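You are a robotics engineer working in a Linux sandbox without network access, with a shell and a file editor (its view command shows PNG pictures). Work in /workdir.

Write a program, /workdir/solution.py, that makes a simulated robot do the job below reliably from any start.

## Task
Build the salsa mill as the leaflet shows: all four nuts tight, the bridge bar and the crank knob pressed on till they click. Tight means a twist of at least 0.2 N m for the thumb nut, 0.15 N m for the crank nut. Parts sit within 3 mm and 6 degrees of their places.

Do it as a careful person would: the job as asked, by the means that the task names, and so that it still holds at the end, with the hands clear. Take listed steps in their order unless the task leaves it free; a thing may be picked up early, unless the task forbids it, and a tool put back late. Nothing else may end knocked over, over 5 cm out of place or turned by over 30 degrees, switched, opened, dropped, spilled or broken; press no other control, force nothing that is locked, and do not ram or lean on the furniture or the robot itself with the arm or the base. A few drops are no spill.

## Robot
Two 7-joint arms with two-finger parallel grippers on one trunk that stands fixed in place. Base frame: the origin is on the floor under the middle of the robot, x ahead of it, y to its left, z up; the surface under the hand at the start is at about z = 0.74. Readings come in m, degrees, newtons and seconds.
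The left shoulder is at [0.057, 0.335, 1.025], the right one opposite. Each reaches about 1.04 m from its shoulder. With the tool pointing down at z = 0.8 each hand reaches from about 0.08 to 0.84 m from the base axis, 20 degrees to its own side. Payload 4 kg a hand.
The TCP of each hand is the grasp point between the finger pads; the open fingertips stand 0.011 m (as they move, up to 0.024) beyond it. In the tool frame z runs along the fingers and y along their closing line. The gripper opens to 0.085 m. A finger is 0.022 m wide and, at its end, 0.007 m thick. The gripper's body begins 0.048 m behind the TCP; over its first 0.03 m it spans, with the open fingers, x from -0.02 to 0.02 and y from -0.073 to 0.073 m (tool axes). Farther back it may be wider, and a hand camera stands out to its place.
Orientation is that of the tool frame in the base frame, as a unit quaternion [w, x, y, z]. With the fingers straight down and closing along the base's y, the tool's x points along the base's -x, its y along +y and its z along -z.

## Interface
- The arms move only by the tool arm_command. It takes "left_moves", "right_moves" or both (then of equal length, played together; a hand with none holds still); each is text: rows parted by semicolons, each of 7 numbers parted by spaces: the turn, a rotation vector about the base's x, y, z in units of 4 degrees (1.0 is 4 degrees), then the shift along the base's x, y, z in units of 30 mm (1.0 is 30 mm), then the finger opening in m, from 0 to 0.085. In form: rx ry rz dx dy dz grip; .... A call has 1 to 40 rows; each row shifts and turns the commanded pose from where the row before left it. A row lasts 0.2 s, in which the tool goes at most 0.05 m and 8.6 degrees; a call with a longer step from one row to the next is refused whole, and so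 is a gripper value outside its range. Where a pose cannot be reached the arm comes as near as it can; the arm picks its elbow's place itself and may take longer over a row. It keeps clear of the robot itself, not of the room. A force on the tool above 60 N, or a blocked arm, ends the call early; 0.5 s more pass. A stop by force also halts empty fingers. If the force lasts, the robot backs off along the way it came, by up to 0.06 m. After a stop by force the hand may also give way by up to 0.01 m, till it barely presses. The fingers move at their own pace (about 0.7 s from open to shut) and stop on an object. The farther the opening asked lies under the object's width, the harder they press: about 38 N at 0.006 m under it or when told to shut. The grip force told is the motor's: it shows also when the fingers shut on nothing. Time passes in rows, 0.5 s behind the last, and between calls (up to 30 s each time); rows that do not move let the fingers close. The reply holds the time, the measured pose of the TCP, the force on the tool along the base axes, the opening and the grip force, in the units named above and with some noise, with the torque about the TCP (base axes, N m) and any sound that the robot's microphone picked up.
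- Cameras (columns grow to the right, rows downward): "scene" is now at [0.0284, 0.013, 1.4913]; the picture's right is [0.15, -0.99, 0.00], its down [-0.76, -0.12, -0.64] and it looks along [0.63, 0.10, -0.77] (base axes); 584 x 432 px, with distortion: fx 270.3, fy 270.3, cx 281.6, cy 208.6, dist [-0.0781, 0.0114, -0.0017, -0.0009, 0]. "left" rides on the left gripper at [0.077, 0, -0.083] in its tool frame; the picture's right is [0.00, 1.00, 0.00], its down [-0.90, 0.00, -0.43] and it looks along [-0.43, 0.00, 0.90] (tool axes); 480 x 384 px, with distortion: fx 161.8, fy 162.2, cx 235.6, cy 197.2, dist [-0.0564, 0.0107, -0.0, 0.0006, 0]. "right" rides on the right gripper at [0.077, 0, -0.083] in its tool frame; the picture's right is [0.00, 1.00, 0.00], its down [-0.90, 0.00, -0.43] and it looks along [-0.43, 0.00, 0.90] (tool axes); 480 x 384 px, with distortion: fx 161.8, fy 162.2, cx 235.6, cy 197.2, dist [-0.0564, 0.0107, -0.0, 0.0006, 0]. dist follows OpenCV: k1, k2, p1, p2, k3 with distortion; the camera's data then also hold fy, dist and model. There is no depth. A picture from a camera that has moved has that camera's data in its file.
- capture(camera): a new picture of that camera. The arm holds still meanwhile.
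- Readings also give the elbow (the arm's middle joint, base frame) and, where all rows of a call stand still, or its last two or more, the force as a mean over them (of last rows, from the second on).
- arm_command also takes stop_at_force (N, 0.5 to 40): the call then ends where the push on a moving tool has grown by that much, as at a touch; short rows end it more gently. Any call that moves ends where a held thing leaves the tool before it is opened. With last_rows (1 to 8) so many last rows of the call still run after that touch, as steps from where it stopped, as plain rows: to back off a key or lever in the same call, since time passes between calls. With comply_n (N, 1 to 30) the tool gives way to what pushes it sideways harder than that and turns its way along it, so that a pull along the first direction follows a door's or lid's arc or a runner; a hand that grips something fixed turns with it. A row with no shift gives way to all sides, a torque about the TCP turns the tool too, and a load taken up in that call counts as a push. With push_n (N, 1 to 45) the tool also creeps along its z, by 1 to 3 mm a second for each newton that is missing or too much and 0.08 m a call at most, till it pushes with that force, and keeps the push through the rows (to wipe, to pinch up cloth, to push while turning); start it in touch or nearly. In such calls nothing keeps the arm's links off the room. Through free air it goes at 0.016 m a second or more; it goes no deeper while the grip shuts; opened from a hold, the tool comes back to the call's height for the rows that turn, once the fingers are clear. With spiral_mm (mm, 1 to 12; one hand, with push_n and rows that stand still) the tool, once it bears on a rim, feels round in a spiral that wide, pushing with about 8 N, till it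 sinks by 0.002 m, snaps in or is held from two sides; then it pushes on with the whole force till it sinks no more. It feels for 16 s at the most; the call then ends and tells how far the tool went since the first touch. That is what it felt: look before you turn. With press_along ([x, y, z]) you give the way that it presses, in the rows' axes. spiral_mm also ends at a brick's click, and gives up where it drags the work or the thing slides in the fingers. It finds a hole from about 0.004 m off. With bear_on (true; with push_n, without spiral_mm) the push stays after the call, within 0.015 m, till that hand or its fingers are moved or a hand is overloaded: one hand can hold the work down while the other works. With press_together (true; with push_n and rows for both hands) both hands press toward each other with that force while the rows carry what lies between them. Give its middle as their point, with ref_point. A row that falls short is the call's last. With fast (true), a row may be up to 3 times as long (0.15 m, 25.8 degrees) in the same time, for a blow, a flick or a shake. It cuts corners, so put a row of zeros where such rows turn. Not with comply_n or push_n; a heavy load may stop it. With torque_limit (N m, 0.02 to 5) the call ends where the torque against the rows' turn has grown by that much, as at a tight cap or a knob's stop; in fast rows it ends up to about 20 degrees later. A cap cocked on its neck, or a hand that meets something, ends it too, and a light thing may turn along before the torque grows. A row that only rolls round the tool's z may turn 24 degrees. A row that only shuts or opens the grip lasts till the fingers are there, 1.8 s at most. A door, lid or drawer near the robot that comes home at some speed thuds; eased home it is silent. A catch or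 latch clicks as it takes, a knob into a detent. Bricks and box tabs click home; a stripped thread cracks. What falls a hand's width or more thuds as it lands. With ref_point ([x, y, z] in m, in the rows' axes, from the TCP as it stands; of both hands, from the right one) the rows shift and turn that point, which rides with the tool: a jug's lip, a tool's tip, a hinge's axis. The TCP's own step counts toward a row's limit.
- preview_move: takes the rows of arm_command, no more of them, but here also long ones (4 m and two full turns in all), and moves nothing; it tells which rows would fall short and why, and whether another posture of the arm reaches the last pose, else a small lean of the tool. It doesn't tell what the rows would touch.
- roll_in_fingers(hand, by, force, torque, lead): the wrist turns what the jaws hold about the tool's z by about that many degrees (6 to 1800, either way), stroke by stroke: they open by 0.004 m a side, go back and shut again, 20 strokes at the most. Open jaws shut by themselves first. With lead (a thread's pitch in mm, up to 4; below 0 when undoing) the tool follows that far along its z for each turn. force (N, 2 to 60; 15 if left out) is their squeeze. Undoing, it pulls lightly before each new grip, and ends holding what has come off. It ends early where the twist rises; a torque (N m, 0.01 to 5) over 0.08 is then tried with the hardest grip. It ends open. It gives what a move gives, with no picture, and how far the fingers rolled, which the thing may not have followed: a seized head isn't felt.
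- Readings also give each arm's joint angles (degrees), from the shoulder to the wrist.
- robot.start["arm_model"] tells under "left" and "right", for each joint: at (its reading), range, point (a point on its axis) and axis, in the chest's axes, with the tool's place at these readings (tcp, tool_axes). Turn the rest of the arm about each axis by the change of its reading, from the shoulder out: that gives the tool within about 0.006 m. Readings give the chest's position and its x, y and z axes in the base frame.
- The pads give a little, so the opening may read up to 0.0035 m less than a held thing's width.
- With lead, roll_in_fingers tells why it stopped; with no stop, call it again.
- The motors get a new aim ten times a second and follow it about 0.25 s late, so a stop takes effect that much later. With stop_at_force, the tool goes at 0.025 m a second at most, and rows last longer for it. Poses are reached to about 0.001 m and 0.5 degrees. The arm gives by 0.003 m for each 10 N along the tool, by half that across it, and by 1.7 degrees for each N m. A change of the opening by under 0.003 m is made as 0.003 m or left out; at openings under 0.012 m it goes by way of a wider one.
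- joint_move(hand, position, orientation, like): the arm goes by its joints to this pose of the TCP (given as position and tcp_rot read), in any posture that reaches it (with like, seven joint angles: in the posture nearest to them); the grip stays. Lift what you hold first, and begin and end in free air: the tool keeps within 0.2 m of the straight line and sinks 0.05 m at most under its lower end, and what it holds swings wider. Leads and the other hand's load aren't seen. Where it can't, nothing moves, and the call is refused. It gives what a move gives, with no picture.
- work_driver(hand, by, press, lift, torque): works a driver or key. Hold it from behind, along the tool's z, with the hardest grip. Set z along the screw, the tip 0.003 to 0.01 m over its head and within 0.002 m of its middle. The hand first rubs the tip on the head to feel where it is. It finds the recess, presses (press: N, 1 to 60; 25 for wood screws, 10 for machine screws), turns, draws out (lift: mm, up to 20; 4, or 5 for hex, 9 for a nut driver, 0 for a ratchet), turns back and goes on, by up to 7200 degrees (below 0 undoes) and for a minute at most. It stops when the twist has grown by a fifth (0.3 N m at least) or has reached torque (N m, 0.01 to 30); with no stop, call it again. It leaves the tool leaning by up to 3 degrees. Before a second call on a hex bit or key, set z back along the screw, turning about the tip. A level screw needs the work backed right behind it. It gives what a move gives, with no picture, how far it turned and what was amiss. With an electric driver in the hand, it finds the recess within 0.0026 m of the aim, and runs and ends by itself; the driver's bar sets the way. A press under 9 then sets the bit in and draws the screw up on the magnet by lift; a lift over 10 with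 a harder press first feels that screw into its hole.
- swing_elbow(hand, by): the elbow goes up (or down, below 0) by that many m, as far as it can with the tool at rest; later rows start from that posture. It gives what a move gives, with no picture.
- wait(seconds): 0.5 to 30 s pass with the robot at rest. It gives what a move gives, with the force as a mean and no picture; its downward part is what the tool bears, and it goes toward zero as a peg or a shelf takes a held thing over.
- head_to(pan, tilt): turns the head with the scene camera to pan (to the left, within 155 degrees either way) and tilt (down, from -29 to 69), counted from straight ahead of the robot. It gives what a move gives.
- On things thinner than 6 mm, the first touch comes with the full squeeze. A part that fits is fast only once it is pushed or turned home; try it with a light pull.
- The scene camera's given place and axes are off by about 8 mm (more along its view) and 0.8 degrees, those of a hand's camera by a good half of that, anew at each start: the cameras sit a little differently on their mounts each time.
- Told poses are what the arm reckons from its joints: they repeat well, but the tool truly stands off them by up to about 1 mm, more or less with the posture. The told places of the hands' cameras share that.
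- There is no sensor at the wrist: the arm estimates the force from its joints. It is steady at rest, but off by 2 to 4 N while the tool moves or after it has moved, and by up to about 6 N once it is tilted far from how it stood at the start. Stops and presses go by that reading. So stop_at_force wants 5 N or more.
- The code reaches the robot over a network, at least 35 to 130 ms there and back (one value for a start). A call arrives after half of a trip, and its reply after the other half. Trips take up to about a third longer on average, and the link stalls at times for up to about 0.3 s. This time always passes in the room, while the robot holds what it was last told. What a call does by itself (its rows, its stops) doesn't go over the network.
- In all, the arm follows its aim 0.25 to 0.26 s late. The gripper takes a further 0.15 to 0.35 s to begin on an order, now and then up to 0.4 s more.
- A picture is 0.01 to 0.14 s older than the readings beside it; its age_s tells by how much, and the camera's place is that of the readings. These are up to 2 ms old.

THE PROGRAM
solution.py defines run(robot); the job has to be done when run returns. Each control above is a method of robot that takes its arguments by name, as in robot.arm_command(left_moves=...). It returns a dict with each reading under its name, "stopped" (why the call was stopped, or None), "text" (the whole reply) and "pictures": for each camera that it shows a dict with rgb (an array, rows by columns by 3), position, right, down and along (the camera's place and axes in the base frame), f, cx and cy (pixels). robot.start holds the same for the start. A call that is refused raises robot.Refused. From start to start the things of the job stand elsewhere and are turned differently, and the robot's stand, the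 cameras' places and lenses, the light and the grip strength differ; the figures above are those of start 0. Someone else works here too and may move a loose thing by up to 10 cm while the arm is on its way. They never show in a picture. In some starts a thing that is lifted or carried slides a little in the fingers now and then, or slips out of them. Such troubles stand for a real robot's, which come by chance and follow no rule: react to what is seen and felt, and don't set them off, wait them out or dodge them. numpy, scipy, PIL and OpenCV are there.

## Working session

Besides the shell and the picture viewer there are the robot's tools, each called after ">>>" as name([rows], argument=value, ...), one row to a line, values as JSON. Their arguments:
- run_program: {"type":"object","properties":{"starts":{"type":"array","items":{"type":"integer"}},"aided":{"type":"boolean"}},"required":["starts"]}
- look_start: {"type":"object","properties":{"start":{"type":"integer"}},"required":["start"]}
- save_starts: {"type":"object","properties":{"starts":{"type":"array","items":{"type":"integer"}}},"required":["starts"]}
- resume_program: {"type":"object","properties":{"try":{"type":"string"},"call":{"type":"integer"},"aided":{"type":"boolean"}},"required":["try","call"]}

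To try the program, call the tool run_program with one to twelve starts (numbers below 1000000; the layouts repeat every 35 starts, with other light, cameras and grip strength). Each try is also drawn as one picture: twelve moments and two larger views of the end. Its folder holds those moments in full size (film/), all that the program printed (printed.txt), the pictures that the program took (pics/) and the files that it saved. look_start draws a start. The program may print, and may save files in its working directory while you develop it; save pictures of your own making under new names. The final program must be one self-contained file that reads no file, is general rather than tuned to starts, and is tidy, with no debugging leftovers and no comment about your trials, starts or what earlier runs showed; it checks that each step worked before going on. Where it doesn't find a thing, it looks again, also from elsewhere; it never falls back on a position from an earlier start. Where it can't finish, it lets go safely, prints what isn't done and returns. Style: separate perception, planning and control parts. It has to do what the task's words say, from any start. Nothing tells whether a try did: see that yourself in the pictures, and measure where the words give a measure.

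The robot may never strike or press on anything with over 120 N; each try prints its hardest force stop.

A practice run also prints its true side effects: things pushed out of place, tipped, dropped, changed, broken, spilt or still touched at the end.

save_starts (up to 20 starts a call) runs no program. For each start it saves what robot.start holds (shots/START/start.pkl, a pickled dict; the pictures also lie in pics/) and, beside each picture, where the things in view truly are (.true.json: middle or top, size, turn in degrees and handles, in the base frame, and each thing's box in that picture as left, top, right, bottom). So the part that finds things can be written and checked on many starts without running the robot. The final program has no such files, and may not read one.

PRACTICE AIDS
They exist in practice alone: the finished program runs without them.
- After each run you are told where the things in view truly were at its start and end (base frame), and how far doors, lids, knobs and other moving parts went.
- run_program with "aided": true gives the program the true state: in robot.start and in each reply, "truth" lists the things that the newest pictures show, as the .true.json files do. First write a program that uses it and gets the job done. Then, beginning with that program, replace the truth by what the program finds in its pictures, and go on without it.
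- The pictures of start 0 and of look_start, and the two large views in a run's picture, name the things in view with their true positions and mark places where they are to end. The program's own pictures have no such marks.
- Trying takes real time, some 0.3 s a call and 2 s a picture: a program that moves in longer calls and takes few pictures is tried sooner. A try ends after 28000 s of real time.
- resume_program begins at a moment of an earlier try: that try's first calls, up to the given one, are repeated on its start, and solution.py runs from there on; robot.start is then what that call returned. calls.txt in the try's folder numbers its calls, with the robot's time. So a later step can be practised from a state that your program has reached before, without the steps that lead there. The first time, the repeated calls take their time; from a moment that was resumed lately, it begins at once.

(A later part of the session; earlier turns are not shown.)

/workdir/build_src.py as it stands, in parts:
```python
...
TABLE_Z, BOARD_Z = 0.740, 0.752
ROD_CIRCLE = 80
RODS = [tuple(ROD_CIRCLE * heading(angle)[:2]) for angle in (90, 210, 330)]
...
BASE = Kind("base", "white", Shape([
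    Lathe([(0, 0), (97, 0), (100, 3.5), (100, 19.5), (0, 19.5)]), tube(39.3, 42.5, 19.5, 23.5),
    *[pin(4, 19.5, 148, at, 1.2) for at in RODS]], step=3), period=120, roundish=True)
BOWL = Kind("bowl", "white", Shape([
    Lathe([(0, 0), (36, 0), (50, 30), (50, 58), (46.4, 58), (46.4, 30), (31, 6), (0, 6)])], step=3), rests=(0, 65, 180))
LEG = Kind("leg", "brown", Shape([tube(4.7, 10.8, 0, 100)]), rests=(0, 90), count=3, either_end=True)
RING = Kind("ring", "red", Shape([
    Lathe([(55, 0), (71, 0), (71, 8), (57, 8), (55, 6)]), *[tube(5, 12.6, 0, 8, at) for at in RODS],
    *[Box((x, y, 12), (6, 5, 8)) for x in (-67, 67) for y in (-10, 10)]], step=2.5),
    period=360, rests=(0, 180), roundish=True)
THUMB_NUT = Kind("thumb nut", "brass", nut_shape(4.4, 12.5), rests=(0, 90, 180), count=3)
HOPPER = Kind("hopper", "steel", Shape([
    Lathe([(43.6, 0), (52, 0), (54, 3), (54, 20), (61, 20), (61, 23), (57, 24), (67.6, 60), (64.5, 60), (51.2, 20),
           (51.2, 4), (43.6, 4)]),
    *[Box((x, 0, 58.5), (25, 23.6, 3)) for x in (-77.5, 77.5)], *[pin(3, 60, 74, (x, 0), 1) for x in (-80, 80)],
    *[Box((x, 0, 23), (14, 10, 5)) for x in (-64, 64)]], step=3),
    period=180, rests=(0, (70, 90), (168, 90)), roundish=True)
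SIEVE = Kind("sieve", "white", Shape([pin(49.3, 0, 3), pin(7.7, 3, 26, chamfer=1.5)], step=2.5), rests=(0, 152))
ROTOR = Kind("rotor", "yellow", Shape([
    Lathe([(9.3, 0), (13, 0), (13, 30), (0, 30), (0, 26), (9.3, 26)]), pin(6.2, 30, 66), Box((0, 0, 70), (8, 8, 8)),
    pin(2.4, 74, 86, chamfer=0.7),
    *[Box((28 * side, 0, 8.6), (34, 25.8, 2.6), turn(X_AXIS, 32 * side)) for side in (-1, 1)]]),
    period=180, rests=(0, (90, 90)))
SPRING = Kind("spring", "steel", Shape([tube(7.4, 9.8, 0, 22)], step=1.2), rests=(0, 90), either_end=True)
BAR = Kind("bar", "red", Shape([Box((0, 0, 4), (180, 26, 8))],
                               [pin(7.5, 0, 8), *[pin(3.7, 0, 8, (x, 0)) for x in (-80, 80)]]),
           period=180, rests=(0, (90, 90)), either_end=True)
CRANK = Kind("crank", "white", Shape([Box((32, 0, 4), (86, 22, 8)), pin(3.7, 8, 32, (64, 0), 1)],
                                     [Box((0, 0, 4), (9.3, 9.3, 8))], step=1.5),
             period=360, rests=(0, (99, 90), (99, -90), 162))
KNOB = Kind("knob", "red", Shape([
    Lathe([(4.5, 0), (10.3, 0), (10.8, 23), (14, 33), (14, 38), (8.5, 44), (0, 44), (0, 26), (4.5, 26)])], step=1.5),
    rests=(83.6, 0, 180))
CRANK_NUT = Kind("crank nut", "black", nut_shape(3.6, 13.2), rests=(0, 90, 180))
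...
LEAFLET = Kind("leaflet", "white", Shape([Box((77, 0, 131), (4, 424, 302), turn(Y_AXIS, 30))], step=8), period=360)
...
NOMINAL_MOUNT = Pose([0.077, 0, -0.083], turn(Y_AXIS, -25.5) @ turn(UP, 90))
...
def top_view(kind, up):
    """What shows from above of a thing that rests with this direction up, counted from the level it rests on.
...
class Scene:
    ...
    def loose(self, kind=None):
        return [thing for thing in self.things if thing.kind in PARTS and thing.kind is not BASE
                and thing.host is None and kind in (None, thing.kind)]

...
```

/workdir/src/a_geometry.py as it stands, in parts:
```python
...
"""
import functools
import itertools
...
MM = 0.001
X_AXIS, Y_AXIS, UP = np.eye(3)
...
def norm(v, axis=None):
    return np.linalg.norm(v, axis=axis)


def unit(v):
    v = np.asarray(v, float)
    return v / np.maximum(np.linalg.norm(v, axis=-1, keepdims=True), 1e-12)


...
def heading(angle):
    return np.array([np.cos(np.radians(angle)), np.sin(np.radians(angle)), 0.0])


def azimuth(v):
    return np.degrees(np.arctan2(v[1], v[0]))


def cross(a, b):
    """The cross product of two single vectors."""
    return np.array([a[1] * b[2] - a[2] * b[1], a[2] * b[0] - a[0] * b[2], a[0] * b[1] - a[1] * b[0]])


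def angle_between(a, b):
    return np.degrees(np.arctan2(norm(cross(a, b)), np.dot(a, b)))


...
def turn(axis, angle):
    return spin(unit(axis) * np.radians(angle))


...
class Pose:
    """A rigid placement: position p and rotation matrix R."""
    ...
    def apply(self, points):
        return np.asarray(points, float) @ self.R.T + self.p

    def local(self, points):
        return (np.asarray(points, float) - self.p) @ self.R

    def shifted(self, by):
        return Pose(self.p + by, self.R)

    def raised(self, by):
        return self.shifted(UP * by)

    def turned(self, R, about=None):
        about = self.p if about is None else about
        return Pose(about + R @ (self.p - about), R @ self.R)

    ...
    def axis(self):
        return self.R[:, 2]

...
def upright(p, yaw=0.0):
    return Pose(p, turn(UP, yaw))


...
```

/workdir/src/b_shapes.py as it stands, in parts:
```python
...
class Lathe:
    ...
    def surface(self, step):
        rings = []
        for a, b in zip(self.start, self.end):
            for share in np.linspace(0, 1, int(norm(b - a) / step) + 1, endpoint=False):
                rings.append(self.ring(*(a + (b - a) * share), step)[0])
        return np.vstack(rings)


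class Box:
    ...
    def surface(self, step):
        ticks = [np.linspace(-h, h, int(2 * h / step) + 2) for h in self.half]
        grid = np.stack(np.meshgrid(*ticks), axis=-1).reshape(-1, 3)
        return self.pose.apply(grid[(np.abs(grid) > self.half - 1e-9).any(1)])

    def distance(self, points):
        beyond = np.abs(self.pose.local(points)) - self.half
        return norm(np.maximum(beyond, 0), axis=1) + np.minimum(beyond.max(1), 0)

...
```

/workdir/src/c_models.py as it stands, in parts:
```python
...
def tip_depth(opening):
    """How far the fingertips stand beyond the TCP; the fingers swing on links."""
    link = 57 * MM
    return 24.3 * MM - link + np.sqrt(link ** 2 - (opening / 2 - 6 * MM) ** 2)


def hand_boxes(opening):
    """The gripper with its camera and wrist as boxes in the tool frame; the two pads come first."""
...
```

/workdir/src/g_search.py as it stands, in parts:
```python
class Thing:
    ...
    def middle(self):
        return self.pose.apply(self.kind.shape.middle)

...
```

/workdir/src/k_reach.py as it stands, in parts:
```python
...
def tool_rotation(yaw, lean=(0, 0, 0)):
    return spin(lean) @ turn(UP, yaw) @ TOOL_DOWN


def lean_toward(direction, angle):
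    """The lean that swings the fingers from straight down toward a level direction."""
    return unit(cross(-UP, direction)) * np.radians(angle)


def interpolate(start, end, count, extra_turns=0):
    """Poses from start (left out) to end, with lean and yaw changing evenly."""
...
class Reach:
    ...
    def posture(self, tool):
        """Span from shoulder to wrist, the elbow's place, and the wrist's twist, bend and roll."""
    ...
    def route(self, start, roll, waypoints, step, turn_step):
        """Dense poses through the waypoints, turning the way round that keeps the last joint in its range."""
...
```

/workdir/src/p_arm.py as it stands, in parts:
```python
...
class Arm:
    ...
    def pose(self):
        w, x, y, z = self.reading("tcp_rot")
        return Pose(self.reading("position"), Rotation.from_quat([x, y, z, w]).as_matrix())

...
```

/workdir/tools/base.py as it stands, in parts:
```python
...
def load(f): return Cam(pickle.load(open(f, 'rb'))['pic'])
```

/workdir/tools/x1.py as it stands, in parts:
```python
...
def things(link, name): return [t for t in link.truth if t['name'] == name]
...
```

```bash
cd /workdir && cat > src/l_room.py <<'E'


class HandModel:
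    """The hand's boxes at one opening, laid out for quick tests."""

    def __init__(self, opening):
        boxes = hand_boxes(opening)
        self.axes = np.hstack([box.pose.R for box in boxes])
        self.offsets = np.concatenate([box.pose.p @ box.pose.R for box in boxes])
        self.halves = np.concatenate([box.half for box in boxes])
        self.skin = np.vstack([box.surface(4 * MM if box.half.min() < 4 * MM else 20 * MM) for box in boxes])

    def gap(self, points):
        """The least distance to points given in the tool's frame; below 0 if one is inside."""
        points = points[(np.abs(points[:, 0] - 0.02) < 0.09) & (np.abs(points[:, 1]) < 0.09) & (points[:, 2] < 0.035)]
        beyond = (np.abs(points @ self.axes - self.offsets) - self.halves).reshape(len(points), len(self.halves) // 3, 3)
        return (norm(np.maximum(beyond, 0), axis=2) + np.minimum(beyond.max(2), 0)).min(initial=0.01)


@functools.cache
def hand_model(opening_mm):
    return HandModel(opening_mm * MM)


def hand_at(opening):
    return hand_model(round(opening / MM))


class Room:
    """All that stands in a hand's way, as points and as a map of heights."""

    CELL = 5 * MM
    LOW, SIZE = np.array([0.0, -1.0]), (260, 400)

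    def __init__(self, things):
        self.boards, clouds = [thing for thing in things if thing.kind.tone == "wood"], [np.zeros((0, 3))]
        for thing in things:
            cloud = thing.cloud
            if thing.kind is LEAFLET:
                cloud = np.vstack([cloud + thing.pose.R[:, 1] * side for side in (-0.04, 0.04)])
            clouds.append(cloud[cloud[:, 2] > BOARD_Z + MM] if thing in self.boards else cloud)
        self.cloud = np.vstack(clouds)
        self.places = self.LOW + (np.stack(np.indices(self.SIZE), axis=-1) + 0.5) * self.CELL
        self.floor = np.full(self.SIZE, TABLE_Z)
        for board in self.boards:
            slab = board.kind.shape.bodies[0]
            offsets = (self.places - board.pose.apply(slab.pose.p)[:2]) @ board.pose.R[:2, :2]
            self.floor[(np.abs(offsets) < slab.half[:2]).all(2)] = BOARD_Z
        self.tops = self.floor.copy()
        np.maximum.at(self.tops, self.cells(self.cloud), self.cloud[:, 2])
        self.safe_tops = ndimage.maximum_filter(self.tops, 7) + 0.018

    def cells(self, points):
        return tuple(np.clip((points[:, :2] - self.LOW) // self.CELL, 0, np.array(self.SIZE) - 1).astype(int).T)

    def lift_needed(self, tool, body):
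        """How far the tool must rise for points that ride with it to pass well over everything."""
        points = tool.apply(body)
        return (self.safe_tops[self.cells(points)] - points[:, 2]).max()

    def gap(self, tool, opening, cloud):
        """The least distance between the hand and the table, the boards and a cloud of points."""
        hand = hand_at(opening)
        gaps = [hand.gap(tool.local(cloud))]
        skin = tool.apply(hand.skin)
        low = skin[skin[:, 2] < BOARD_Z + 0.008]
        if len(low):
            gaps.append(2 * (low[:, 2].min() - TABLE_Z - MM))
            gaps += [2 * (board.kind.shape.bodies[0].distance(board.pose.local(low)).min() - MM) for board in self.boards]
        return min(gaps)

    def around(self, point):
        return self.cloud[norm(self.cloud - point, axis=1) < 0.36]

    def free_radius(self):
        """Per cell, how far it is to the nearest thing or board's edge."""
        level = ndimage.maximum_filter(self.tops, 3) == ndimage.minimum_filter(self.floor, 3)
        return ndimage.distance_transform_edt(level) * self.CELL
E
cat > src/m_grasps.py <<'E'


# ======================================================================================
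# Planning: grasps
# ======================================================================================

class Grasp:
    """A pose of the tool in a thing's frame, with the point that is pinched and the width there."""

    def __init__(self, tool, pinched, width, cost=0.0):
        self.tool, self.pinched, self.width, self.cost = tool, pinched, width, cost


def pinches(centre, closing, up, width, length, depths, leans, cost=0.0):
    """Grasps that close on a line of this length, which runs along `up` through the centre.

    The fingers come from above or leaning about the closing direction, and their tips pass the centre by a depth.
    """
    centre, width = np.array(centre, float) * MM, width * MM
    line = centre + np.linspace(-0.5, 0.5, 21)[:, None] * length * MM * up
    for side, lean, (rank, depth) in itertools.product((1, -1), leans, enumerate(depths)):
        along = turn(closing, lean) @ -up
        R = np.array([cross(side * closing, along), side * closing, along]).T
        tips = Pose(centre + along * depth * MM, R)
        x, _, z = tips.local(line).T
        touching = ((np.abs(x) < 10.5 * MM) & (z < -MM) & (z > -0.036)).mean() * length
        if touching >= 4:
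            yield Grasp(tips.shifted(-along * tip_depth(width)), centre, width,
                        cost + 0.5 * rank + max(1 - touching / min(length, 10), 0))


def round_pinches(centre, width, length, depths, most_lean=90, cost=0.0):
    leans = [lean for lean in range(-most_lean, most_lean + 1, 15) if lean > -180]
    for angle in range(0, 180, 15):
        yield from pinches(centre, heading(angle), UP, width, length, depths, leans, cost)


def wall_pinches(radius, z, slope, width, length, depths, leans):
    for angle in range(0, 360, 10):
        swung = turn(heading(angle + 90), slope)
        yield from pinches(radius * heading(angle) + z * UP, swung @ heading(angle), swung @ UP, width, length, depths,
                           leans)


def end_pinches(height):
    """Grasps on the two ends of a round thing that lies on its side."""
    for up in (X_AXIS, -X_AXIS):
        yield from pinches((0, 0, height / 2), UP, up, height, 12, (6, 2), (0, -25, 25), 1.0)


@functools.cache
def grasps(kind):
    flat_leans = range(-45, 46, 15)
    families = {
        BASE: [round_pinches((*at, 50), 8, 30, (10,), 45) for at in RODS],
        BOWL: [wall_pinches(48.2, 46, 0, 4.8, 22, (9, 4), (0, -15, 15))],
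        LEG: [round_pinches((0, 0, 84), 21.6, 32, (12, 5, 0))],
        RING: [wall_pinches(63, 4, 0, 16, 8, (10, 6, 2.5), (0, -15, 15, -30, 30))],
        THUMB_NUT: [round_pinches((0, 0, 11), 25, 10, (6, 3, 0), 180), end_pinches(16)],
        HOPPER: [wall_pinches(60.4, 42, 16.6, 5, 32, (13, 7), (0, -15, 15))],
        SIEVE: [round_pinches((0, 0, 15), 15.4, 18, (8, 4), 45)],
        ROTOR: [round_pinches((0, 0, 48), 12.4, 32, (12, 5, 0, -3))],
        SPRING: [round_pinches((0, 0, 12), 19.6, 20, (7, 3, 0)), end_pinches(22)],
        BAR: [pinches((x, 0, 4), Y_AXIS, UP, 26, 8, (9, 5, 2.5), flat_leans, abs(x) / 25) for x in (0, -22, 22)],
        CRANK: [*[pinches((x, 0, 4), Y_AXIS, UP, 22, 8, (6.5, 4, 2.5), flat_leans) for x in (14, 32)],
                round_pinches((64, 0, 22), 7.4, 16, (6, 2), cost=3)],
        KNOB: [round_pinches((0, 0, 35.5), 28, 5, (9, 5.5, 3), 180), end_pinches(44)],
        CRANK_NUT: [round_pinches((0, 0, 11), 26.4, 10, (6, 3, 0), 180), end_pinches(16)],
    }
    return list(itertools.chain(*families[kind]))


def alike_poses(thing):
    """The poses under which a thing is grasped: round ones with their y level, reversible ones also reversed."""
    poses = [thing.pose]
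    if thing.kind.either_end:
        poses.append(thing.pose.turned(turn(thing.pose.R[:, 0], 180), thing.middle))
    if not thing.kind.period:
        poses = [pose @ upright((0, 0, 0), azimuth(pose.R[2])) if 1 < pose.tilt < 179 else pose for pose in poses]
    return poses


def backed_off(tool, distance=0.04):
    return tool.shifted(-distance * tool.axis)
E
cat > src/n_plan.py <<'E'


# ======================================================================================
# Planning: what to do with which hand
# ======================================================================================

FULL_OPENING = 0.085
PICK_LIFT = 0.04
HOVER = 0.022


class Seat:
    """Where a thing is to be set down: at one of these offsets from a host, or from the origin if there is none.

    It meets the host `engage` above the seat, and slides home by itself from `slack` above it.
    """

    def __init__(self, host, offsets, engage=0.0, slack=3 * MM):
        self.host, self.offsets, self.engage, self.slack = host, offsets, engage, slack

    def goal(self, offset):
        return self.host.pose @ offset if self.host else offset


class Transfer:
    """A plan to grasp a thing, which stands at `start`, with an arm and to set it down at an offset of a seat."""

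    def __init__(self, arm, thing, start, grasp, seat, offset):
        self.arm, self.thing, self.start, self.grasp, self.seat, self.offset = arm, thing, start, grasp, seat, offset
        self.opening = self.cost = None

    def key_poses(self):
        pick, place = self.start @ self.grasp.tool, self.seat.goal(self.offset) @ self.grasp.tool
        return [backed_off(pick), pick, pick.raised(PICK_LIFT), place.raised(self.seat.engage + HOVER), place,
                backed_off(place)]


def pose_key(pose):
    return np.round(np.r_[pose.p * 2000, pose.R[:, 1:].ravel() * 100]).astype(int).tobytes()


class Planner:
    """Chooses arms, grasps, viewpoints and paths. Its costs are about 1 for each thing that is slightly awkward."""

    def __init__(self, scene, arms):
        self.scene, self.arms = scene, arms
        self.keep_clear = []

    def room(self, without=None):
        return Room([thing for thing in self.scene.things if thing is not without])

    def strain(self, arm, tool):
        """The arm's strain, with its wrist kept over the table and on its own side."""
        wrist = tool.p - arm.reach.hand * tool.axis
        crossing = -arm.side * wrist[1]
        if not self.scene.low[1] - 0.08 < wrist[1] < self.scene.high[1] + 0.08 or crossing > 0.22 or wrist[0] < 0.17:
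            return np.inf
        return arm.reach.strain(tool) + (max(crossing, 0) / 0.15) ** 2 + (max(0.27 - wrist[0], 0) / 0.07) ** 2

    def effort(self, arm, tool, rise):
        """The cost of working at a pose, if nothing were in the way."""
        lean = angle_between(tool.axis, -UP)
        if lean > 70:
            return np.inf
        poses = tool, tool.raised(rise), backed_off(tool)
        return sum(self.strain(arm, pose) for pose in poses) / 2 + (lean / 50) ** 2

    @staticmethod
    def crowding(room, tool, width, opening, own, squeeze=0.0):
        """The cost of how near the hand comes to things: open along its axis, shut straight up and down."""
        others = room.around(tool.p)
        both = np.vstack([others, own])
        tests = [(tool, opening, both), (tool, width, others),
                 *[(backed_off(tool, back), opening, both) for back in (0.013, 0.026, 0.04)],
                 *[(tool.raised(rise), width, others) for rise in (0.02, 0.045, 0.08, 0.12)],
                 *[(backed_off(tool).raised(rise), opening, both) for rise in (0.03, 0.07)]]
        gap = np.inf
        for test in tests:
            gap = min(gap, room.gap(*test))
            if gap < -squeeze:
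                return np.inf
        return (max(3 * MM - gap, 0) / (1.7 * MM)) ** 2 + (max(7 * MM - gap, 0) / (6 * MM)) ** 2

    def transfers(self, thing, seat, squeeze=0.0, room=None, held=None):
        """Yields ways to bring a thing to a seat, best first. A thing in hand is given with its (arm, grasp)."""
        room, efforts, crowdings = room or self.room(thing), {}, {}
        rise, cloud = seat.engage + HOVER, thing.kind.shape.cloud
        if held:
            picks = [(0.0, held[0], thing.pose, held[1])]
        else:
            picks = [(grasp.cost + self.effort(arm, start @ grasp.tool, PICK_LIFT), arm, start, grasp)
                     for start in alike_poses(thing) for grasp in grasps(thing.kind)
                     if start.R[2] @ grasp.tool.axis < -0.34 for arm in self.arms]
        queue, order = [], itertools.count()

        def add_goals(cost, arm, start, grasp, opening):
            roll = arm.reach.posture(start @ grasp.tool)[4]
            for offset in seat.offsets:
                tool = seat.goal(offset) @ grasp.tool
                key = arm, pose_key(tool)
                if key not in efforts:
                    efforts[key] = self.effort(arm, tool, rise), arm.reach.posture(tool)[4]
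                plan = Transfer(arm, thing, start, grasp, seat, offset)
                plan.opening = opening
                push(cost + efforts[key][0] + abs(efforts[key][1] - roll) / 250, check_goal, plan)

        def check_pick(cost, arm, start, grasp):
            for penalty, gap in ((0, 7 * MM), (0.5, 4.5 * MM), (1.0, 3 * MM)):
                opening = max(grasp.width + 2 * gap, 0.013)
                crowding = self.crowding(room, start @ grasp.tool, grasp.width, opening, start.apply(cloud), squeeze)
                if crowding < 1 or gap == 3 * MM or np.isfinite(crowding) and penalty:
                    return push(cost + penalty + crowding, add_goals, arm, start, grasp, opening)

        def check_goal(cost, plan):
            goal = seat.goal(plan.offset)
            key = pose_key(goal @ plan.grasp.tool)
            if key not in crowdings:
                crowdings[key] = self.crowding(room, goal @ plan.grasp.tool, plan.grasp.width,
                                               release_opening(plan.grasp.width), goal.apply(cloud), squeeze)
            push(cost + crowdings[key], None, plan)

        def push(cost, step, *arguments):
            if cost < 14:
                heapq.heappush(queue, (cost, next(order), step, arguments))

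        for cost, *pick in picks:
            push(cost, *((add_goals, *pick, None) if held else (check_pick, *pick)))
        while queue:
            cost, _, step, arguments = heapq.heappop(queue)
            if step:
                step(cost, *arguments)
            else:
                arguments[0].cost = cost
                yield arguments[0]

    def spare_seat(self, thing, up):
        """A seat on free ground near a thing, where it would rest with this direction up."""
        room, radius = self.room(thing), thing.kind.shape.radius
        x, y = np.moveaxis(room.places, 2, 0)
        margin = np.min([x - self.scene.low[0], y - self.scene.low[1], self.scene.high[1] - y], axis=0)
        free = np.min([room.free_radius(), margin - 0.015,
                       *[norm(room.places - point[:2], axis=2) - 0.125 for point in self.keep_clear]], axis=0)
        needed = norm(top_view(thing.kind, tuple(up))[1][:, :2], axis=1).max()
        cost = (norm(room.places - thing.middle[:2], axis=2) + 2 * np.maximum(np.abs(x - 0.52) - 0.08, 0)
                + 5 * np.maximum(radius + 0.035 - free, 0) + np.where(free > needed + 0.006, 0, np.inf))
        offsets = []
        for _ in range(3):
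            cell = np.unravel_index(np.argmin(cost), cost.shape)
            if np.isfinite(cost[cell]):
                offsets += [upright([*room.places[cell], room.floor[cell]], yaw) @ top_view(thing.kind, tuple(up))[0]
                            for yaw in range(0, 360, 30)]
            cost[norm(room.places - room.places[cell], axis=2) < 0.1] = np.inf
        return Seat(None, offsets)

    def spare_seats(self, thing):
        """Seats to put a thing aside on: upright, or on its side if it is far from upright now."""
        sideways = [up for up in thing.kind.rests if abs(up[2]) < 0.2 and thing.pose.axis[2] < 0.5]
        return (self.spare_seat(thing, up) for up in [UP] + sideways[:1])

    def ways_aside(self, thing, squeeze=0.0, held=None):
        for seat in self.spare_seats(thing):
            yield from itertools.islice(self.transfers(thing, seat, squeeze, held=held), 4)

    def next_moves(self, thing, seat):
        """Yields moves that bring a thing nearer to its seat, best first.

        They go straight to the seat, or to a spare place to grasp it anew, or clear a neighbour out of the way.
        """
        for squeeze in (0.0, 2.5 * MM):
            direct = list(itertools.islice(self.transfers(thing, seat, squeeze), 6))
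            yield from (plan for plan in direct if plan.cost < 7.5)
            if direct and thing.pose.tilt < 10:
                yield from direct
            yield from self.ways_aside(thing, squeeze)
            yield from direct
            for other in self.scene.loose():
                if other is not thing and other.near(thing, 0.04) and not squeeze:
                    room = Room([third for third in self.scene.things if third not in (thing, other)])
                    if any(next(self.transfers(thing, place, room=room), None)
                           for place in (seat, *self.spare_seats(thing))):
                        self.keep_clear.append(thing.middle)
                        yield from self.ways_aside(other)

    def upright_tools(self, point, opening, own, arms=None):
        """(cost, arm, tool) for the fingertips at a point with the tool upright, best first."""
        room = Room([thing for thing in self.scene.things if thing is not own])
        options = []
        for arm, yaw in itertools.product(arms or self.arms, range(0, 360, 15)):
            tool = Pose(point + UP * tip_depth(opening), tool_rotation(yaw))
            cost = self.effort(arm, tool, 0.02) + abs(arm.reach.posture(tool)[4]) / 100
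            if np.isfinite(cost):
                cost += self.crowding(room, tool, opening, opening, np.zeros((0, 3)), 2 * MM)
            options.append((cost + norm((point - arm.reach.shoulder)[:2]) * 5, arm, tool))
        return sorted((option for option in options if np.isfinite(option[0])), key=lambda option: option[0])

    def nearest_arm(self, point):
        return min(self.arms, key=lambda arm: norm(point - arm.reach.shoulder))

    def viewpoints(self, arm, point, distance, count):
        """Poses in free air from which an arm's camera sees a point from well apart."""
        room, body = self.room(arm.load and arm.load.thing), arm.body(FULL_OPENING)
        outward, options = (point - arm.reach.shoulder) * [1, 1, 0], []
        for yaw, lean in itertools.product(range(0, 360, 20), (0,) if arm.load else (0, 20, 38)):
            tool = backed_off(Pose(point, tool_rotation(yaw, lean_toward(outward, lean))), distance)
            lift = max(room.lift_needed(tool, body), 0)
            tool = tool.raised(lift)
            for pull in (0, 0.04, 0.08, 0.14):
                near = tool.shifted(-unit(outward) * pull)
                near = near.raised(max(room.lift_needed(near, body), 0))
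                cost = self.strain(arm, near) + lean / 40 + (near.p[2] - tool.p[2] + lift + pull) / 0.04
                if np.isfinite(cost):
                    options.append((cost, near, near.apply(NOMINAL_MOUNT.p) - point, arm.reach.posture(near)[4]))
                    break
        chosen, roll = [], arm.roll
        for _ in range(count if options else 0):
            best = min(options, key=lambda option: option[0] + abs(option[3] - roll) / 200 + sum(
                (max(48 - angle_between(option[2], other[2]), 0) / 14) ** 2 for other in chosen))
            chosen.append(best)
            roll = best[3]
        return [option[1] for option in chosen]

    def path(self, arm, target):
        """Waypoints to a pose that pass over all things. A load is kept as low as that allows."""
        room, body, start = self.room(arm.load and arm.load.thing), arm.body(arm.asked), arm.aim
        halfway = interpolate(start, target, 2)[0]
        inward = unit((arm.reach.shoulder - halfway.p) * [1, 1, 0])
        options = []
        for pull in (0, 0.08, 0.16, -0.08):
            poses = [start] + arm.reach.route(start, arm.roll, [target], 0.025, 7)
            poses = [pose.shifted(inward * pull * np.sin(np.pi * i / (len(poses) - 1))) for i, pose in enumerate(poses)]
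            lows = np.array([pose.p[2] + room.lift_needed(pose, body) for pose in poses])
            if not arm.load:
                far = norm((target.p - start.p)[:2]) > 0.12
                lows[1:-1] = np.max([lows, [pose.p[2] for pose in poses], [far * 0.87] * len(poses)], axis=0)[1:-1]
            lows = ndimage.maximum_filter1d(lows, 3)
            lows[[0, -1]] = np.maximum(lows[[0, -1]], [start.p[2], target.p[2]])
            heights = np.minimum(np.maximum.accumulate(lows), np.maximum.accumulate(lows[::-1])[::-1])
            poses = [pose.raised(height - pose.p[2]) for pose, height in zip(poses, heights)]
            beyond = sum(not arm.reach.shortest < arm.reach.posture(pose)[0] < arm.reach.longest for pose in poses)
            options.append((beyond + abs(pull) + 1.5 * heights.max(), pull, poses))
            if not beyond and not pull and heights.max() < max(start.p[2], target.p[2]) + 0.05:
                break
        poses = min(options)[2]
        return poses[:1] + poses + [poses[-1], target]

    def mill_site(self, base):
        """Where the base should stand for upright hands to reach all its nuts; None if they do so already."""
        def spare_reach(points, z):
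            wrists = np.concatenate([points, np.full((*points.shape[:-1], 1), z)], axis=-1)
            return np.array([arm.reach.longest - norm(wrists + UP * arm.reach.hand - arm.reach.shoulder, axis=-1)
                             for arm in self.arms])

        def shortfall(centres, angles):
            rods = centres[:, None] + ROD_CIRCLE * MM * np.array([heading(angle)[:2] for angle in angles])
            return 0.02 - np.minimum(spare_reach(rods, 0.925).max(0).min(1), spare_reach(centres, 0.985).min(0))

        here = base.pose.p[:2]
        if shortfall(here[None], base.pose.yaw + np.array([90, 210, 330]))[0] <= 0:
            return None
        sites = here + np.stack(np.meshgrid(np.arange(-0.28, 0, 0.01), np.arange(-0.1, 0.101, 0.01)), -1).reshape(-1, 2)
        sites = sites[sites[:, 0] > self.scene.low[0] + 0.1]
        cost = norm(sites - here, axis=1) + 6 * np.maximum(shortfall(sites, range(0, 360, 20)) + 0.015, 0)
        for board in self.room().boards:
            ways = [np.c_[here + (sites - here) * share, np.full(len(sites), BOARD_Z)] for share in (0.25, 0.5, 0.75, 1)]
            gaps = np.min([board.kind.shape.bodies[0].distance(board.pose.local(way)) for way in ways], axis=0)
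            cost += 2 * np.maximum(0.125 - gaps, 0) + 6 * np.maximum(0.1 - gaps, 0)
        return np.r_[sites[np.argmin(cost)], base.pose.p[2]] if len(sites) else None


def release_opening(width):
    return max(width + 9 * MM, 0.014)
E
sed -i 's/^import functools$/import functools\nimport heapq/' src/a_geometry.py; sed -i '/^FULL_OPENING = 0.085$/,+2d' src/p_arm.py; sed -n 1,14p src/p_arm.py
```

```text
# ======================================================================================
# Control
# ======================================================================================

class Setback(Exception):
    """A step did not go as planned; the job may look again and retry."""


class Link:
    """The connection to the robot; keeps its latest readings and what it has heard."""

    def __init__(self, robot):
```

```bash
cd /workdir; ls -la src tools; wc -l src/*.py; cat tools/mk.sh; cat src/a_geometry.py src/b_shapes.py
```

```text
src:
total 120
drwxr-xr-x  2 agent agent  4096 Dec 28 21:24 .
drwxr-xr-x 10 agent agent  4096 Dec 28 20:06 ..
-rw-r--r--  1 agent agent  3418 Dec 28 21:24 a_geometry.py
-rw-r--r--  1 agent agent  8463 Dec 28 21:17 b_shapes.py
-rw-r--r--  1 agent agent  6868 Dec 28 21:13 c_models.py
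-rw-r--r--  1 agent agent  9838 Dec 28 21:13 d_view.py
-rw-r--r--  1 agent agent  3408 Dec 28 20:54 e_calibrate.py
-rw-r--r--  1 agent agent  8873 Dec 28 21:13 f_layers.py
-rw-r--r--  1 agent agent  8698 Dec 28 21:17 g_search.py
-rw-r--r--  1 agent agent  7754 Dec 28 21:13 h_scene.py
-rw-r--r--  1 agent agent  4363 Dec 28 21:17 k_reach.py
-rw-r--r--  1 agent agent  3589 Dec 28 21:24 l_room.py
-rw-r--r--  1 agent agent  4104 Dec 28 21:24 m_grasps.py
-rw-r--r--  1 agent agent 14815 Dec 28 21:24 n_plan.py
-rw-r--r--  1 agent agent  3300 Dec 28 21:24 p_arm.py

tools:
total 140
drwxr-xr-x  2 agent agent  4096 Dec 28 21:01 .
drwxr-xr-x 10 agent agent  4096 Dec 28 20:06 ..
-rw-r--r--  1 agent agent  1802 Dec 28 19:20 base.py
-rw-r--r--  1 agent agent  2948 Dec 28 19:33 cal0.py
-rw-r--r--  1 agent agent   293 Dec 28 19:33 cal4.pkl
-rw-r--r--  1 agent agent 42029 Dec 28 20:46 data.pkl
-rw-r--r--  1 agent agent  1016 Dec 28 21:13 det.py
-rw-r--r--  1 agent agent  4336 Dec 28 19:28 dev.py
-rw-r--r--  1 agent agent  1787 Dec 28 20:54 devx.py
-rw-r--r--  1 agent agent  2315 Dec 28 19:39 geo1.py
-rw-r--r--  1 agent agent  2673 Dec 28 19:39 geo2.py
-rw-r--r--  1 agent agent  4430 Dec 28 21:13 lab.py
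-rwxr-xr-x  1 agent agent   106 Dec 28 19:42 mk.sh
-rw-r--r--  1 agent agent  1106 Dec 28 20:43 mkdata.py
-rw-r--r--  1 agent agent  1018 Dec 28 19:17 mont.py
-rw-r--r--  1 agent agent   751 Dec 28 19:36 pm.py
-rw-r--r--  1 agent agent  1301 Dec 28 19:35 rect.py
-rw-r--r--  1 agent agent   944 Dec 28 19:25 show.py
-rw-r--r--  1 agent agent   621 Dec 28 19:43 state9.pkl
-rw-r--r--  1 agent agent   592 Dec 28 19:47 sv.py
-rwxr-xr-x  1 agent agent   399 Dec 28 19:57 tr.sh
-rw-r--r--  1 agent agent  4514 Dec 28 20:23 x1.py
  130 src/a_geometry.py
  166 src/b_shapes.py
  114 src/c_models.py
  181 src/d_view.py
   60 src/e_calibrate.py
  151 src/f_layers.py
  171 src/g_search.py
  145 src/h_scene.py
   81 src/k_reach.py
   78 src/l_room.py
   84 src/m_grasps.py
  271 src/n_plan.py
   91 src/p_arm.py
 1723 total
#!/bin/bash
cd /workdir; cat src/*.py "$@" > solution.py; python3 -m py_compile solution.py && echo built
"""Builds the salsa mill shown on the leaflet with two arms and their hand cameras.

The file has five parts: geometry, the shapes of the things, perception, planning and
control, followed by the steps of the job. Lengths are in metres and angles in degrees,
except in the tables of shapes, which are in millimetres.
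"""
import functools
import heapq
import itertools

import cv2
import numpy as np
from scipy import ndimage
from scipy.optimize import least_squares
from scipy.spatial import cKDTree
from scipy.spatial.transform import Rotation

# ======================================================================================
# Geometry
# ======================================================================================

MM = 0.001
X_AXIS, Y_AXIS, UP = np.eye(3)
TOOL_DOWN = np.diag([-1.0, 1.0, -1.0])


def norm(v, axis=None):
    return np.linalg.norm(v, axis=axis)


def unit(v):
    v = np.asarray(v, float)
    return v / np.maximum(np.linalg.norm(v, axis=-1, keepdims=True), 1e-12)


def wrap(angle, period=360.0):
    return (angle + period / 2) % period - period / 2


def heading(angle):
    return np.array([np.cos(np.radians(angle)), np.sin(np.radians(angle)), 0.0])


def azimuth(v):
    return np.degrees(np.arctan2(v[1], v[0]))


def cross(a, b):
    """The cross product of two single vectors."""
    return np.array([a[1] * b[2] - a[2] * b[1], a[2] * b[0] - a[0] * b[2], a[0] * b[1] - a[1] * b[0]])


def angle_between(a, b):
    return np.degrees(np.arctan2(norm(cross(a, b)), np.dot(a, b)))


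def spin(rotvec):
    """Rotation matrix of a rotation vector in radians."""
    return cv2.Rodrigues(np.asarray(rotvec, float))[0]


def rotvec_of(R):
    return Rotation.from_matrix(R).as_rotvec()


def turn_angle(R):
    return np.degrees(np.arccos(np.clip((np.trace(R) - 1) / 2, -1, 1)))


def turn(axis, angle):
    return spin(unit(axis) * np.radians(angle))


def shortest_turn(a, b):
    """The least rotation that takes direction a to direction b."""
    axis = cross(a, b)
    if norm(axis) < 1e-9:
        axis = cross(a, X_AXIS if abs(a[0]) < 0.9 else Y_AXIS)
    return turn(axis, angle_between(a, b))


class Pose:
    """A rigid placement: position p and rotation matrix R."""

    def __init__(self, p=(0, 0, 0), R=None):
        self.p = np.array(p, float)
        self.R = np.eye(3) if R is None else np.array(R, float)

    def __matmul__(self, other):
        return Pose(self.p + self.R @ other.p, self.R @ other.R)

    def inverse(self):
        return Pose(-self.R.T @ self.p, self.R.T)

    def apply(self, points):
        return np.asarray(points, float) @ self.R.T + self.p

    def local(self, points):
        return (np.asarray(points, float) - self.p) @ self.R

    def shifted(self, by):
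        return Pose(self.p + by, self.R)

    def raised(self, by):
        return self.shifted(UP * by)

    def turned(self, R, about=None):
        about = self.p if about is None else about
        return Pose(about + R @ (self.p - about), R @ self.R)

    @property
    def axis(self):
        return self.R[:, 2]

    @property
    def tilt(self):
        return angle_between(self.axis, UP)

    @property
    def yaw(self):
        return azimuth((shortest_turn(self.axis, UP) @ self.R)[:, 0])


def upright(p, yaw=0.0):
    return Pose(p, turn(UP, yaw))


def turn_between(a, b):
    """The angle by which two poses differ."""
    return turn_angle(a.R @ b.R.T)


# ======================================================================================
# Shapes
# ======================================================================================

class Lathe:
    """A body of revolution about a line parallel to z; its (radius, z) outline runs anticlockwise."""

    def __init__(self, outline, at=(0, 0)):
        self.outline = np.array(outline, float) * MM
        self.at = np.array([at[0], at[1], 0.0]) * MM
        start, end = self.outline, np.roll(self.outline, -1, axis=0)
        self.normals = unit((end - start)[:, ::-1] * [1, -1])
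        real = (start[:, 0] > 0) | (end[:, 0] > 0)
        self.start, self.end, self.face_normals = start[real], end[real], self.normals[real]

    def ring(self, radius, z, step):
        count = max(10, int(2 * np.pi * radius / step))
        angles = (np.arange(count) + 0.5) * 2 * np.pi / count
        outward = np.c_[np.cos(angles), np.sin(angles), np.zeros(count)]
        return self.at + outward * radius + UP * z, outward

    def creases(self, step):
        """Points, tangents and the normals of the two faces along each sharp edge."""
        for (radius, z), before, after in zip(self.outline, np.roll(self.normals, 1, axis=0), self.normals):
            if radius > 0 and before @ after < 0.995:
                points, outward = self.ring(radius, z, step)
                yield (points, np.cross(UP, outward), outward * before[0] + UP * before[1],
                       outward * after[0] + UP * after[1])

    def silhouettes(self, eye, step):
        """Points, tangents and normals of the lines where the curved faces turn away from the eye."""
        eye = eye - self.at
        for a, b, (n_r, n_z) in zip(self.start, self.end, self.face_normals):
            length = norm(b - a)
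            if n_r < 0.3 or length < 2 * MM:
                continue
            cosine = (a[0] - (eye[2] - a[1]) * n_z / n_r) / max(norm(eye[:2]), 1e-9)
            if abs(cosine) > 0.98:
                continue
            count = max(1, int(length / step))
            radius, z = (a + (b - a) * ((np.arange(count) + 0.5) / count)[:, None]).T
            for side in (-1, 1):
                outward = heading(azimuth(eye) + side * np.degrees(np.arccos(cosine)))
                tangent = (outward * (b - a)[0] + UP * (b - a)[1]) / length
                yield (self.at + radius[:, None] * outward + z[:, None] * UP, np.tile(tangent, (count, 1)),
                       np.tile(outward * n_r + UP * n_z, (count, 1)))

    def first_hit(self, eye, rays):
        """For each ray, the multiple of it at which it first meets the body (inf if it never does)."""
        eye = eye - self.at
        (r0, z0), (r1, z1) = self.start.T, self.end.T
        flat = np.abs(z1 - z0) < 1e-7
        dd, de, dz = (rays[:, :2] ** 2).sum(1)[:, None], (rays[:, :2] @ eye[:2])[:, None], rays[:, 2:]
        ee = eye[:2] @ eye[:2]
        best = np.full(len(rays), np.inf)
        with np.errstate(all="ignore"):
            if flat.any():
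                t = (z0[flat] - eye[2]) / dz
                r2 = dd * t * t + 2 * de * t + ee
                hit = (t > 0) & (r2 >= np.minimum(r0, r1)[flat] ** 2) & (r2 <= np.maximum(r0, r1)[flat] ** 2)
                best = np.where(hit, t, np.inf).min(1)
            r0, z0, r1, z1 = r0[~flat], z0[~flat], r1[~flat], z1[~flat]
            slope = (r1 - r0) / (z1 - z0)
            at_eye = r0 + slope * (eye[2] - z0)
            a, b, c = dd - (slope * dz) ** 2, de - at_eye * slope * dz, ee - at_eye ** 2
            root = np.sqrt(b * b - a * c)
            for t in ((-b - root) / a, (-b + root) / a):
                z = eye[2] + t * dz
                hit = (t > 0) & (z >= np.minimum(z0, z1)) & (z <= np.maximum(z0, z1))
                best = np.minimum(best, np.where(hit, t, np.inf).min(1))
        return best

    def surface(self, step):
        rings = []
        for a, b in zip(self.start, self.end):
            for share in np.linspace(0, 1, int(norm(b - a) / step) + 1, endpoint=False):
                rings.append(self.ring(*(a + (b - a) * share), step)[0])
        return np.vstack(rings)


class Box:
    """A cuboid, given by its middle, its full size and its rotation."""

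    def __init__(self, middle, size, R=None):
        self.pose = Pose(np.array(middle, float) * MM, R)
        self.half = np.array(size, float) * MM / 2

    def creases(self, step):
        R = self.pose.R
        for i, j, k in ((0, 1, 2), (1, 2, 0), (2, 0, 1)):
            count = int(2 * self.half[i] / step)
            along = ((np.arange(count) + 0.5) / max(count, 1) * 2 - 1)[:, None] * self.half[i] * R[:, i]
            for sign_j, sign_k in itertools.product((-1, 1), repeat=2):
                n_j, n_k = sign_j * R[:, j], sign_k * R[:, k]
                points = self.pose.p + along + n_j * self.half[j] + n_k * self.half[k]
                yield points, np.tile(R[:, i], (count, 1)), np.tile(n_j, (count, 1)), np.tile(n_k, (count, 1))

    def silhouettes(self, eye, step):
        return ()

    def first_hit(self, eye, rays):
        eye, rays = self.pose.local(eye), rays @ self.pose.R
        with np.errstate(all="ignore"):
            one, other = (-self.half - eye) / rays, (self.half - eye) / rays
        enter, leave = np.minimum(one, other).max(1), np.maximum(one, other).min(1)
        return np.where((enter <= leave) & (enter > 0), enter, np.inf)

    def surface(self, step):
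        ticks = [np.linspace(-h, h, int(2 * h / step) + 2) for h in self.half]
        grid = np.stack(np.meshgrid(*ticks), axis=-1).reshape(-1, 3)
        return self.pose.apply(grid[(np.abs(grid) > self.half - 1e-9).any(1)])

    def distance(self, points):
        beyond = np.abs(self.pose.local(points)) - self.half
        return norm(np.maximum(beyond, 0), axis=1) + np.minimum(beyond.max(1), 0)

    def corners(self):
        return self.pose.apply(np.array(list(itertools.product((-1, 1), repeat=3))) * self.half)


def tube(inner, outer, z0, z1, at=(0, 0)):
    return Lathe([(inner, z0), (outer, z0), (outer, z1), (inner, z1)], at)


def pin(radius, z0, z1, at=(0, 0), chamfer=0.0):
    top = [(radius, z1 - chamfer), (radius - chamfer, z1)] if chamfer else [(radius, z1)]
    return Lathe([(0, z0), (radius, z0), *top, (0, z1)], at)


class Shape:
    """A rigid thing: solid bodies, and openings whose top edges show on its upper faces."""

    def __init__(self, bodies, openings=(), step=2.0):
        self.bodies, self.step = list(bodies), step * MM
        edges = [edge for body in self.bodies for edge in body.creases(self.step)]
        for opening in openings:
            edges += [(p, t, np.tile(UP, (len(p), 1)), np.tile(UP, (len(p), 1)))
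                      for p, t, n1, n2 in opening.creases(self.step * 0.6)
                      if len(p) and max(n1[0, 2], n2[0, 2]) > 0.9]
        self.points, self.tangents, self.normals_1, self.normals_2 = map(np.vstack, zip(*edges))
        self.cloud = np.vstack([body.surface(max(self.step, 4 * MM)) for body in self.bodies])
        self.middle = (self.cloud.min(0) + self.cloud.max(0)) / 2
        self.radius = norm(self.cloud - self.middle, axis=1).max()

    def first_hit(self, eye, rays):
        hits = np.full(len(rays), np.inf)
        near = norm(np.cross(unit(rays), self.middle - eye), axis=1) < self.radius + MM
        if near.any():
            hits[near] = np.min([body.first_hit(eye, rays[near]) for body in self.bodies], axis=0)
        return hits

    def edges(self, eye):
        """The edges that an eye sees: points, tangents, outward normals and which of them are outlines."""
        to_eye = unit(eye - self.points)
        facing_1, facing_2 = (self.normals_1 * to_eye).sum(1), (self.normals_2 * to_eye).sum(1)
        outline = (facing_1 > 0.02) != (facing_2 > 0.02)
        sharp = ((self.normals_1 * self.normals_2).sum(1) < 0.9) | (self.normals_1[:, 2] + self.normals_2[:, 2] > 1.999)
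        keep = outline | (sharp & (facing_1 > 0.02))
        parts = [(self.points[keep], self.tangents[keep], unit(self.normals_1 + self.normals_2)[keep], outline[keep])]
        parts += [(*line, np.ones(len(line[0]), bool))
                  for body in self.bodies for line in body.silhouettes(eye, self.step)]
        points, tangents, normals, outline = map(np.concatenate, zip(*parts))
        seen = self.first_hit(eye, points + normals * 0.3 * MM - eye) > 1
        return points[seen], tangents[seen], normals[seen], outline[seen]
```

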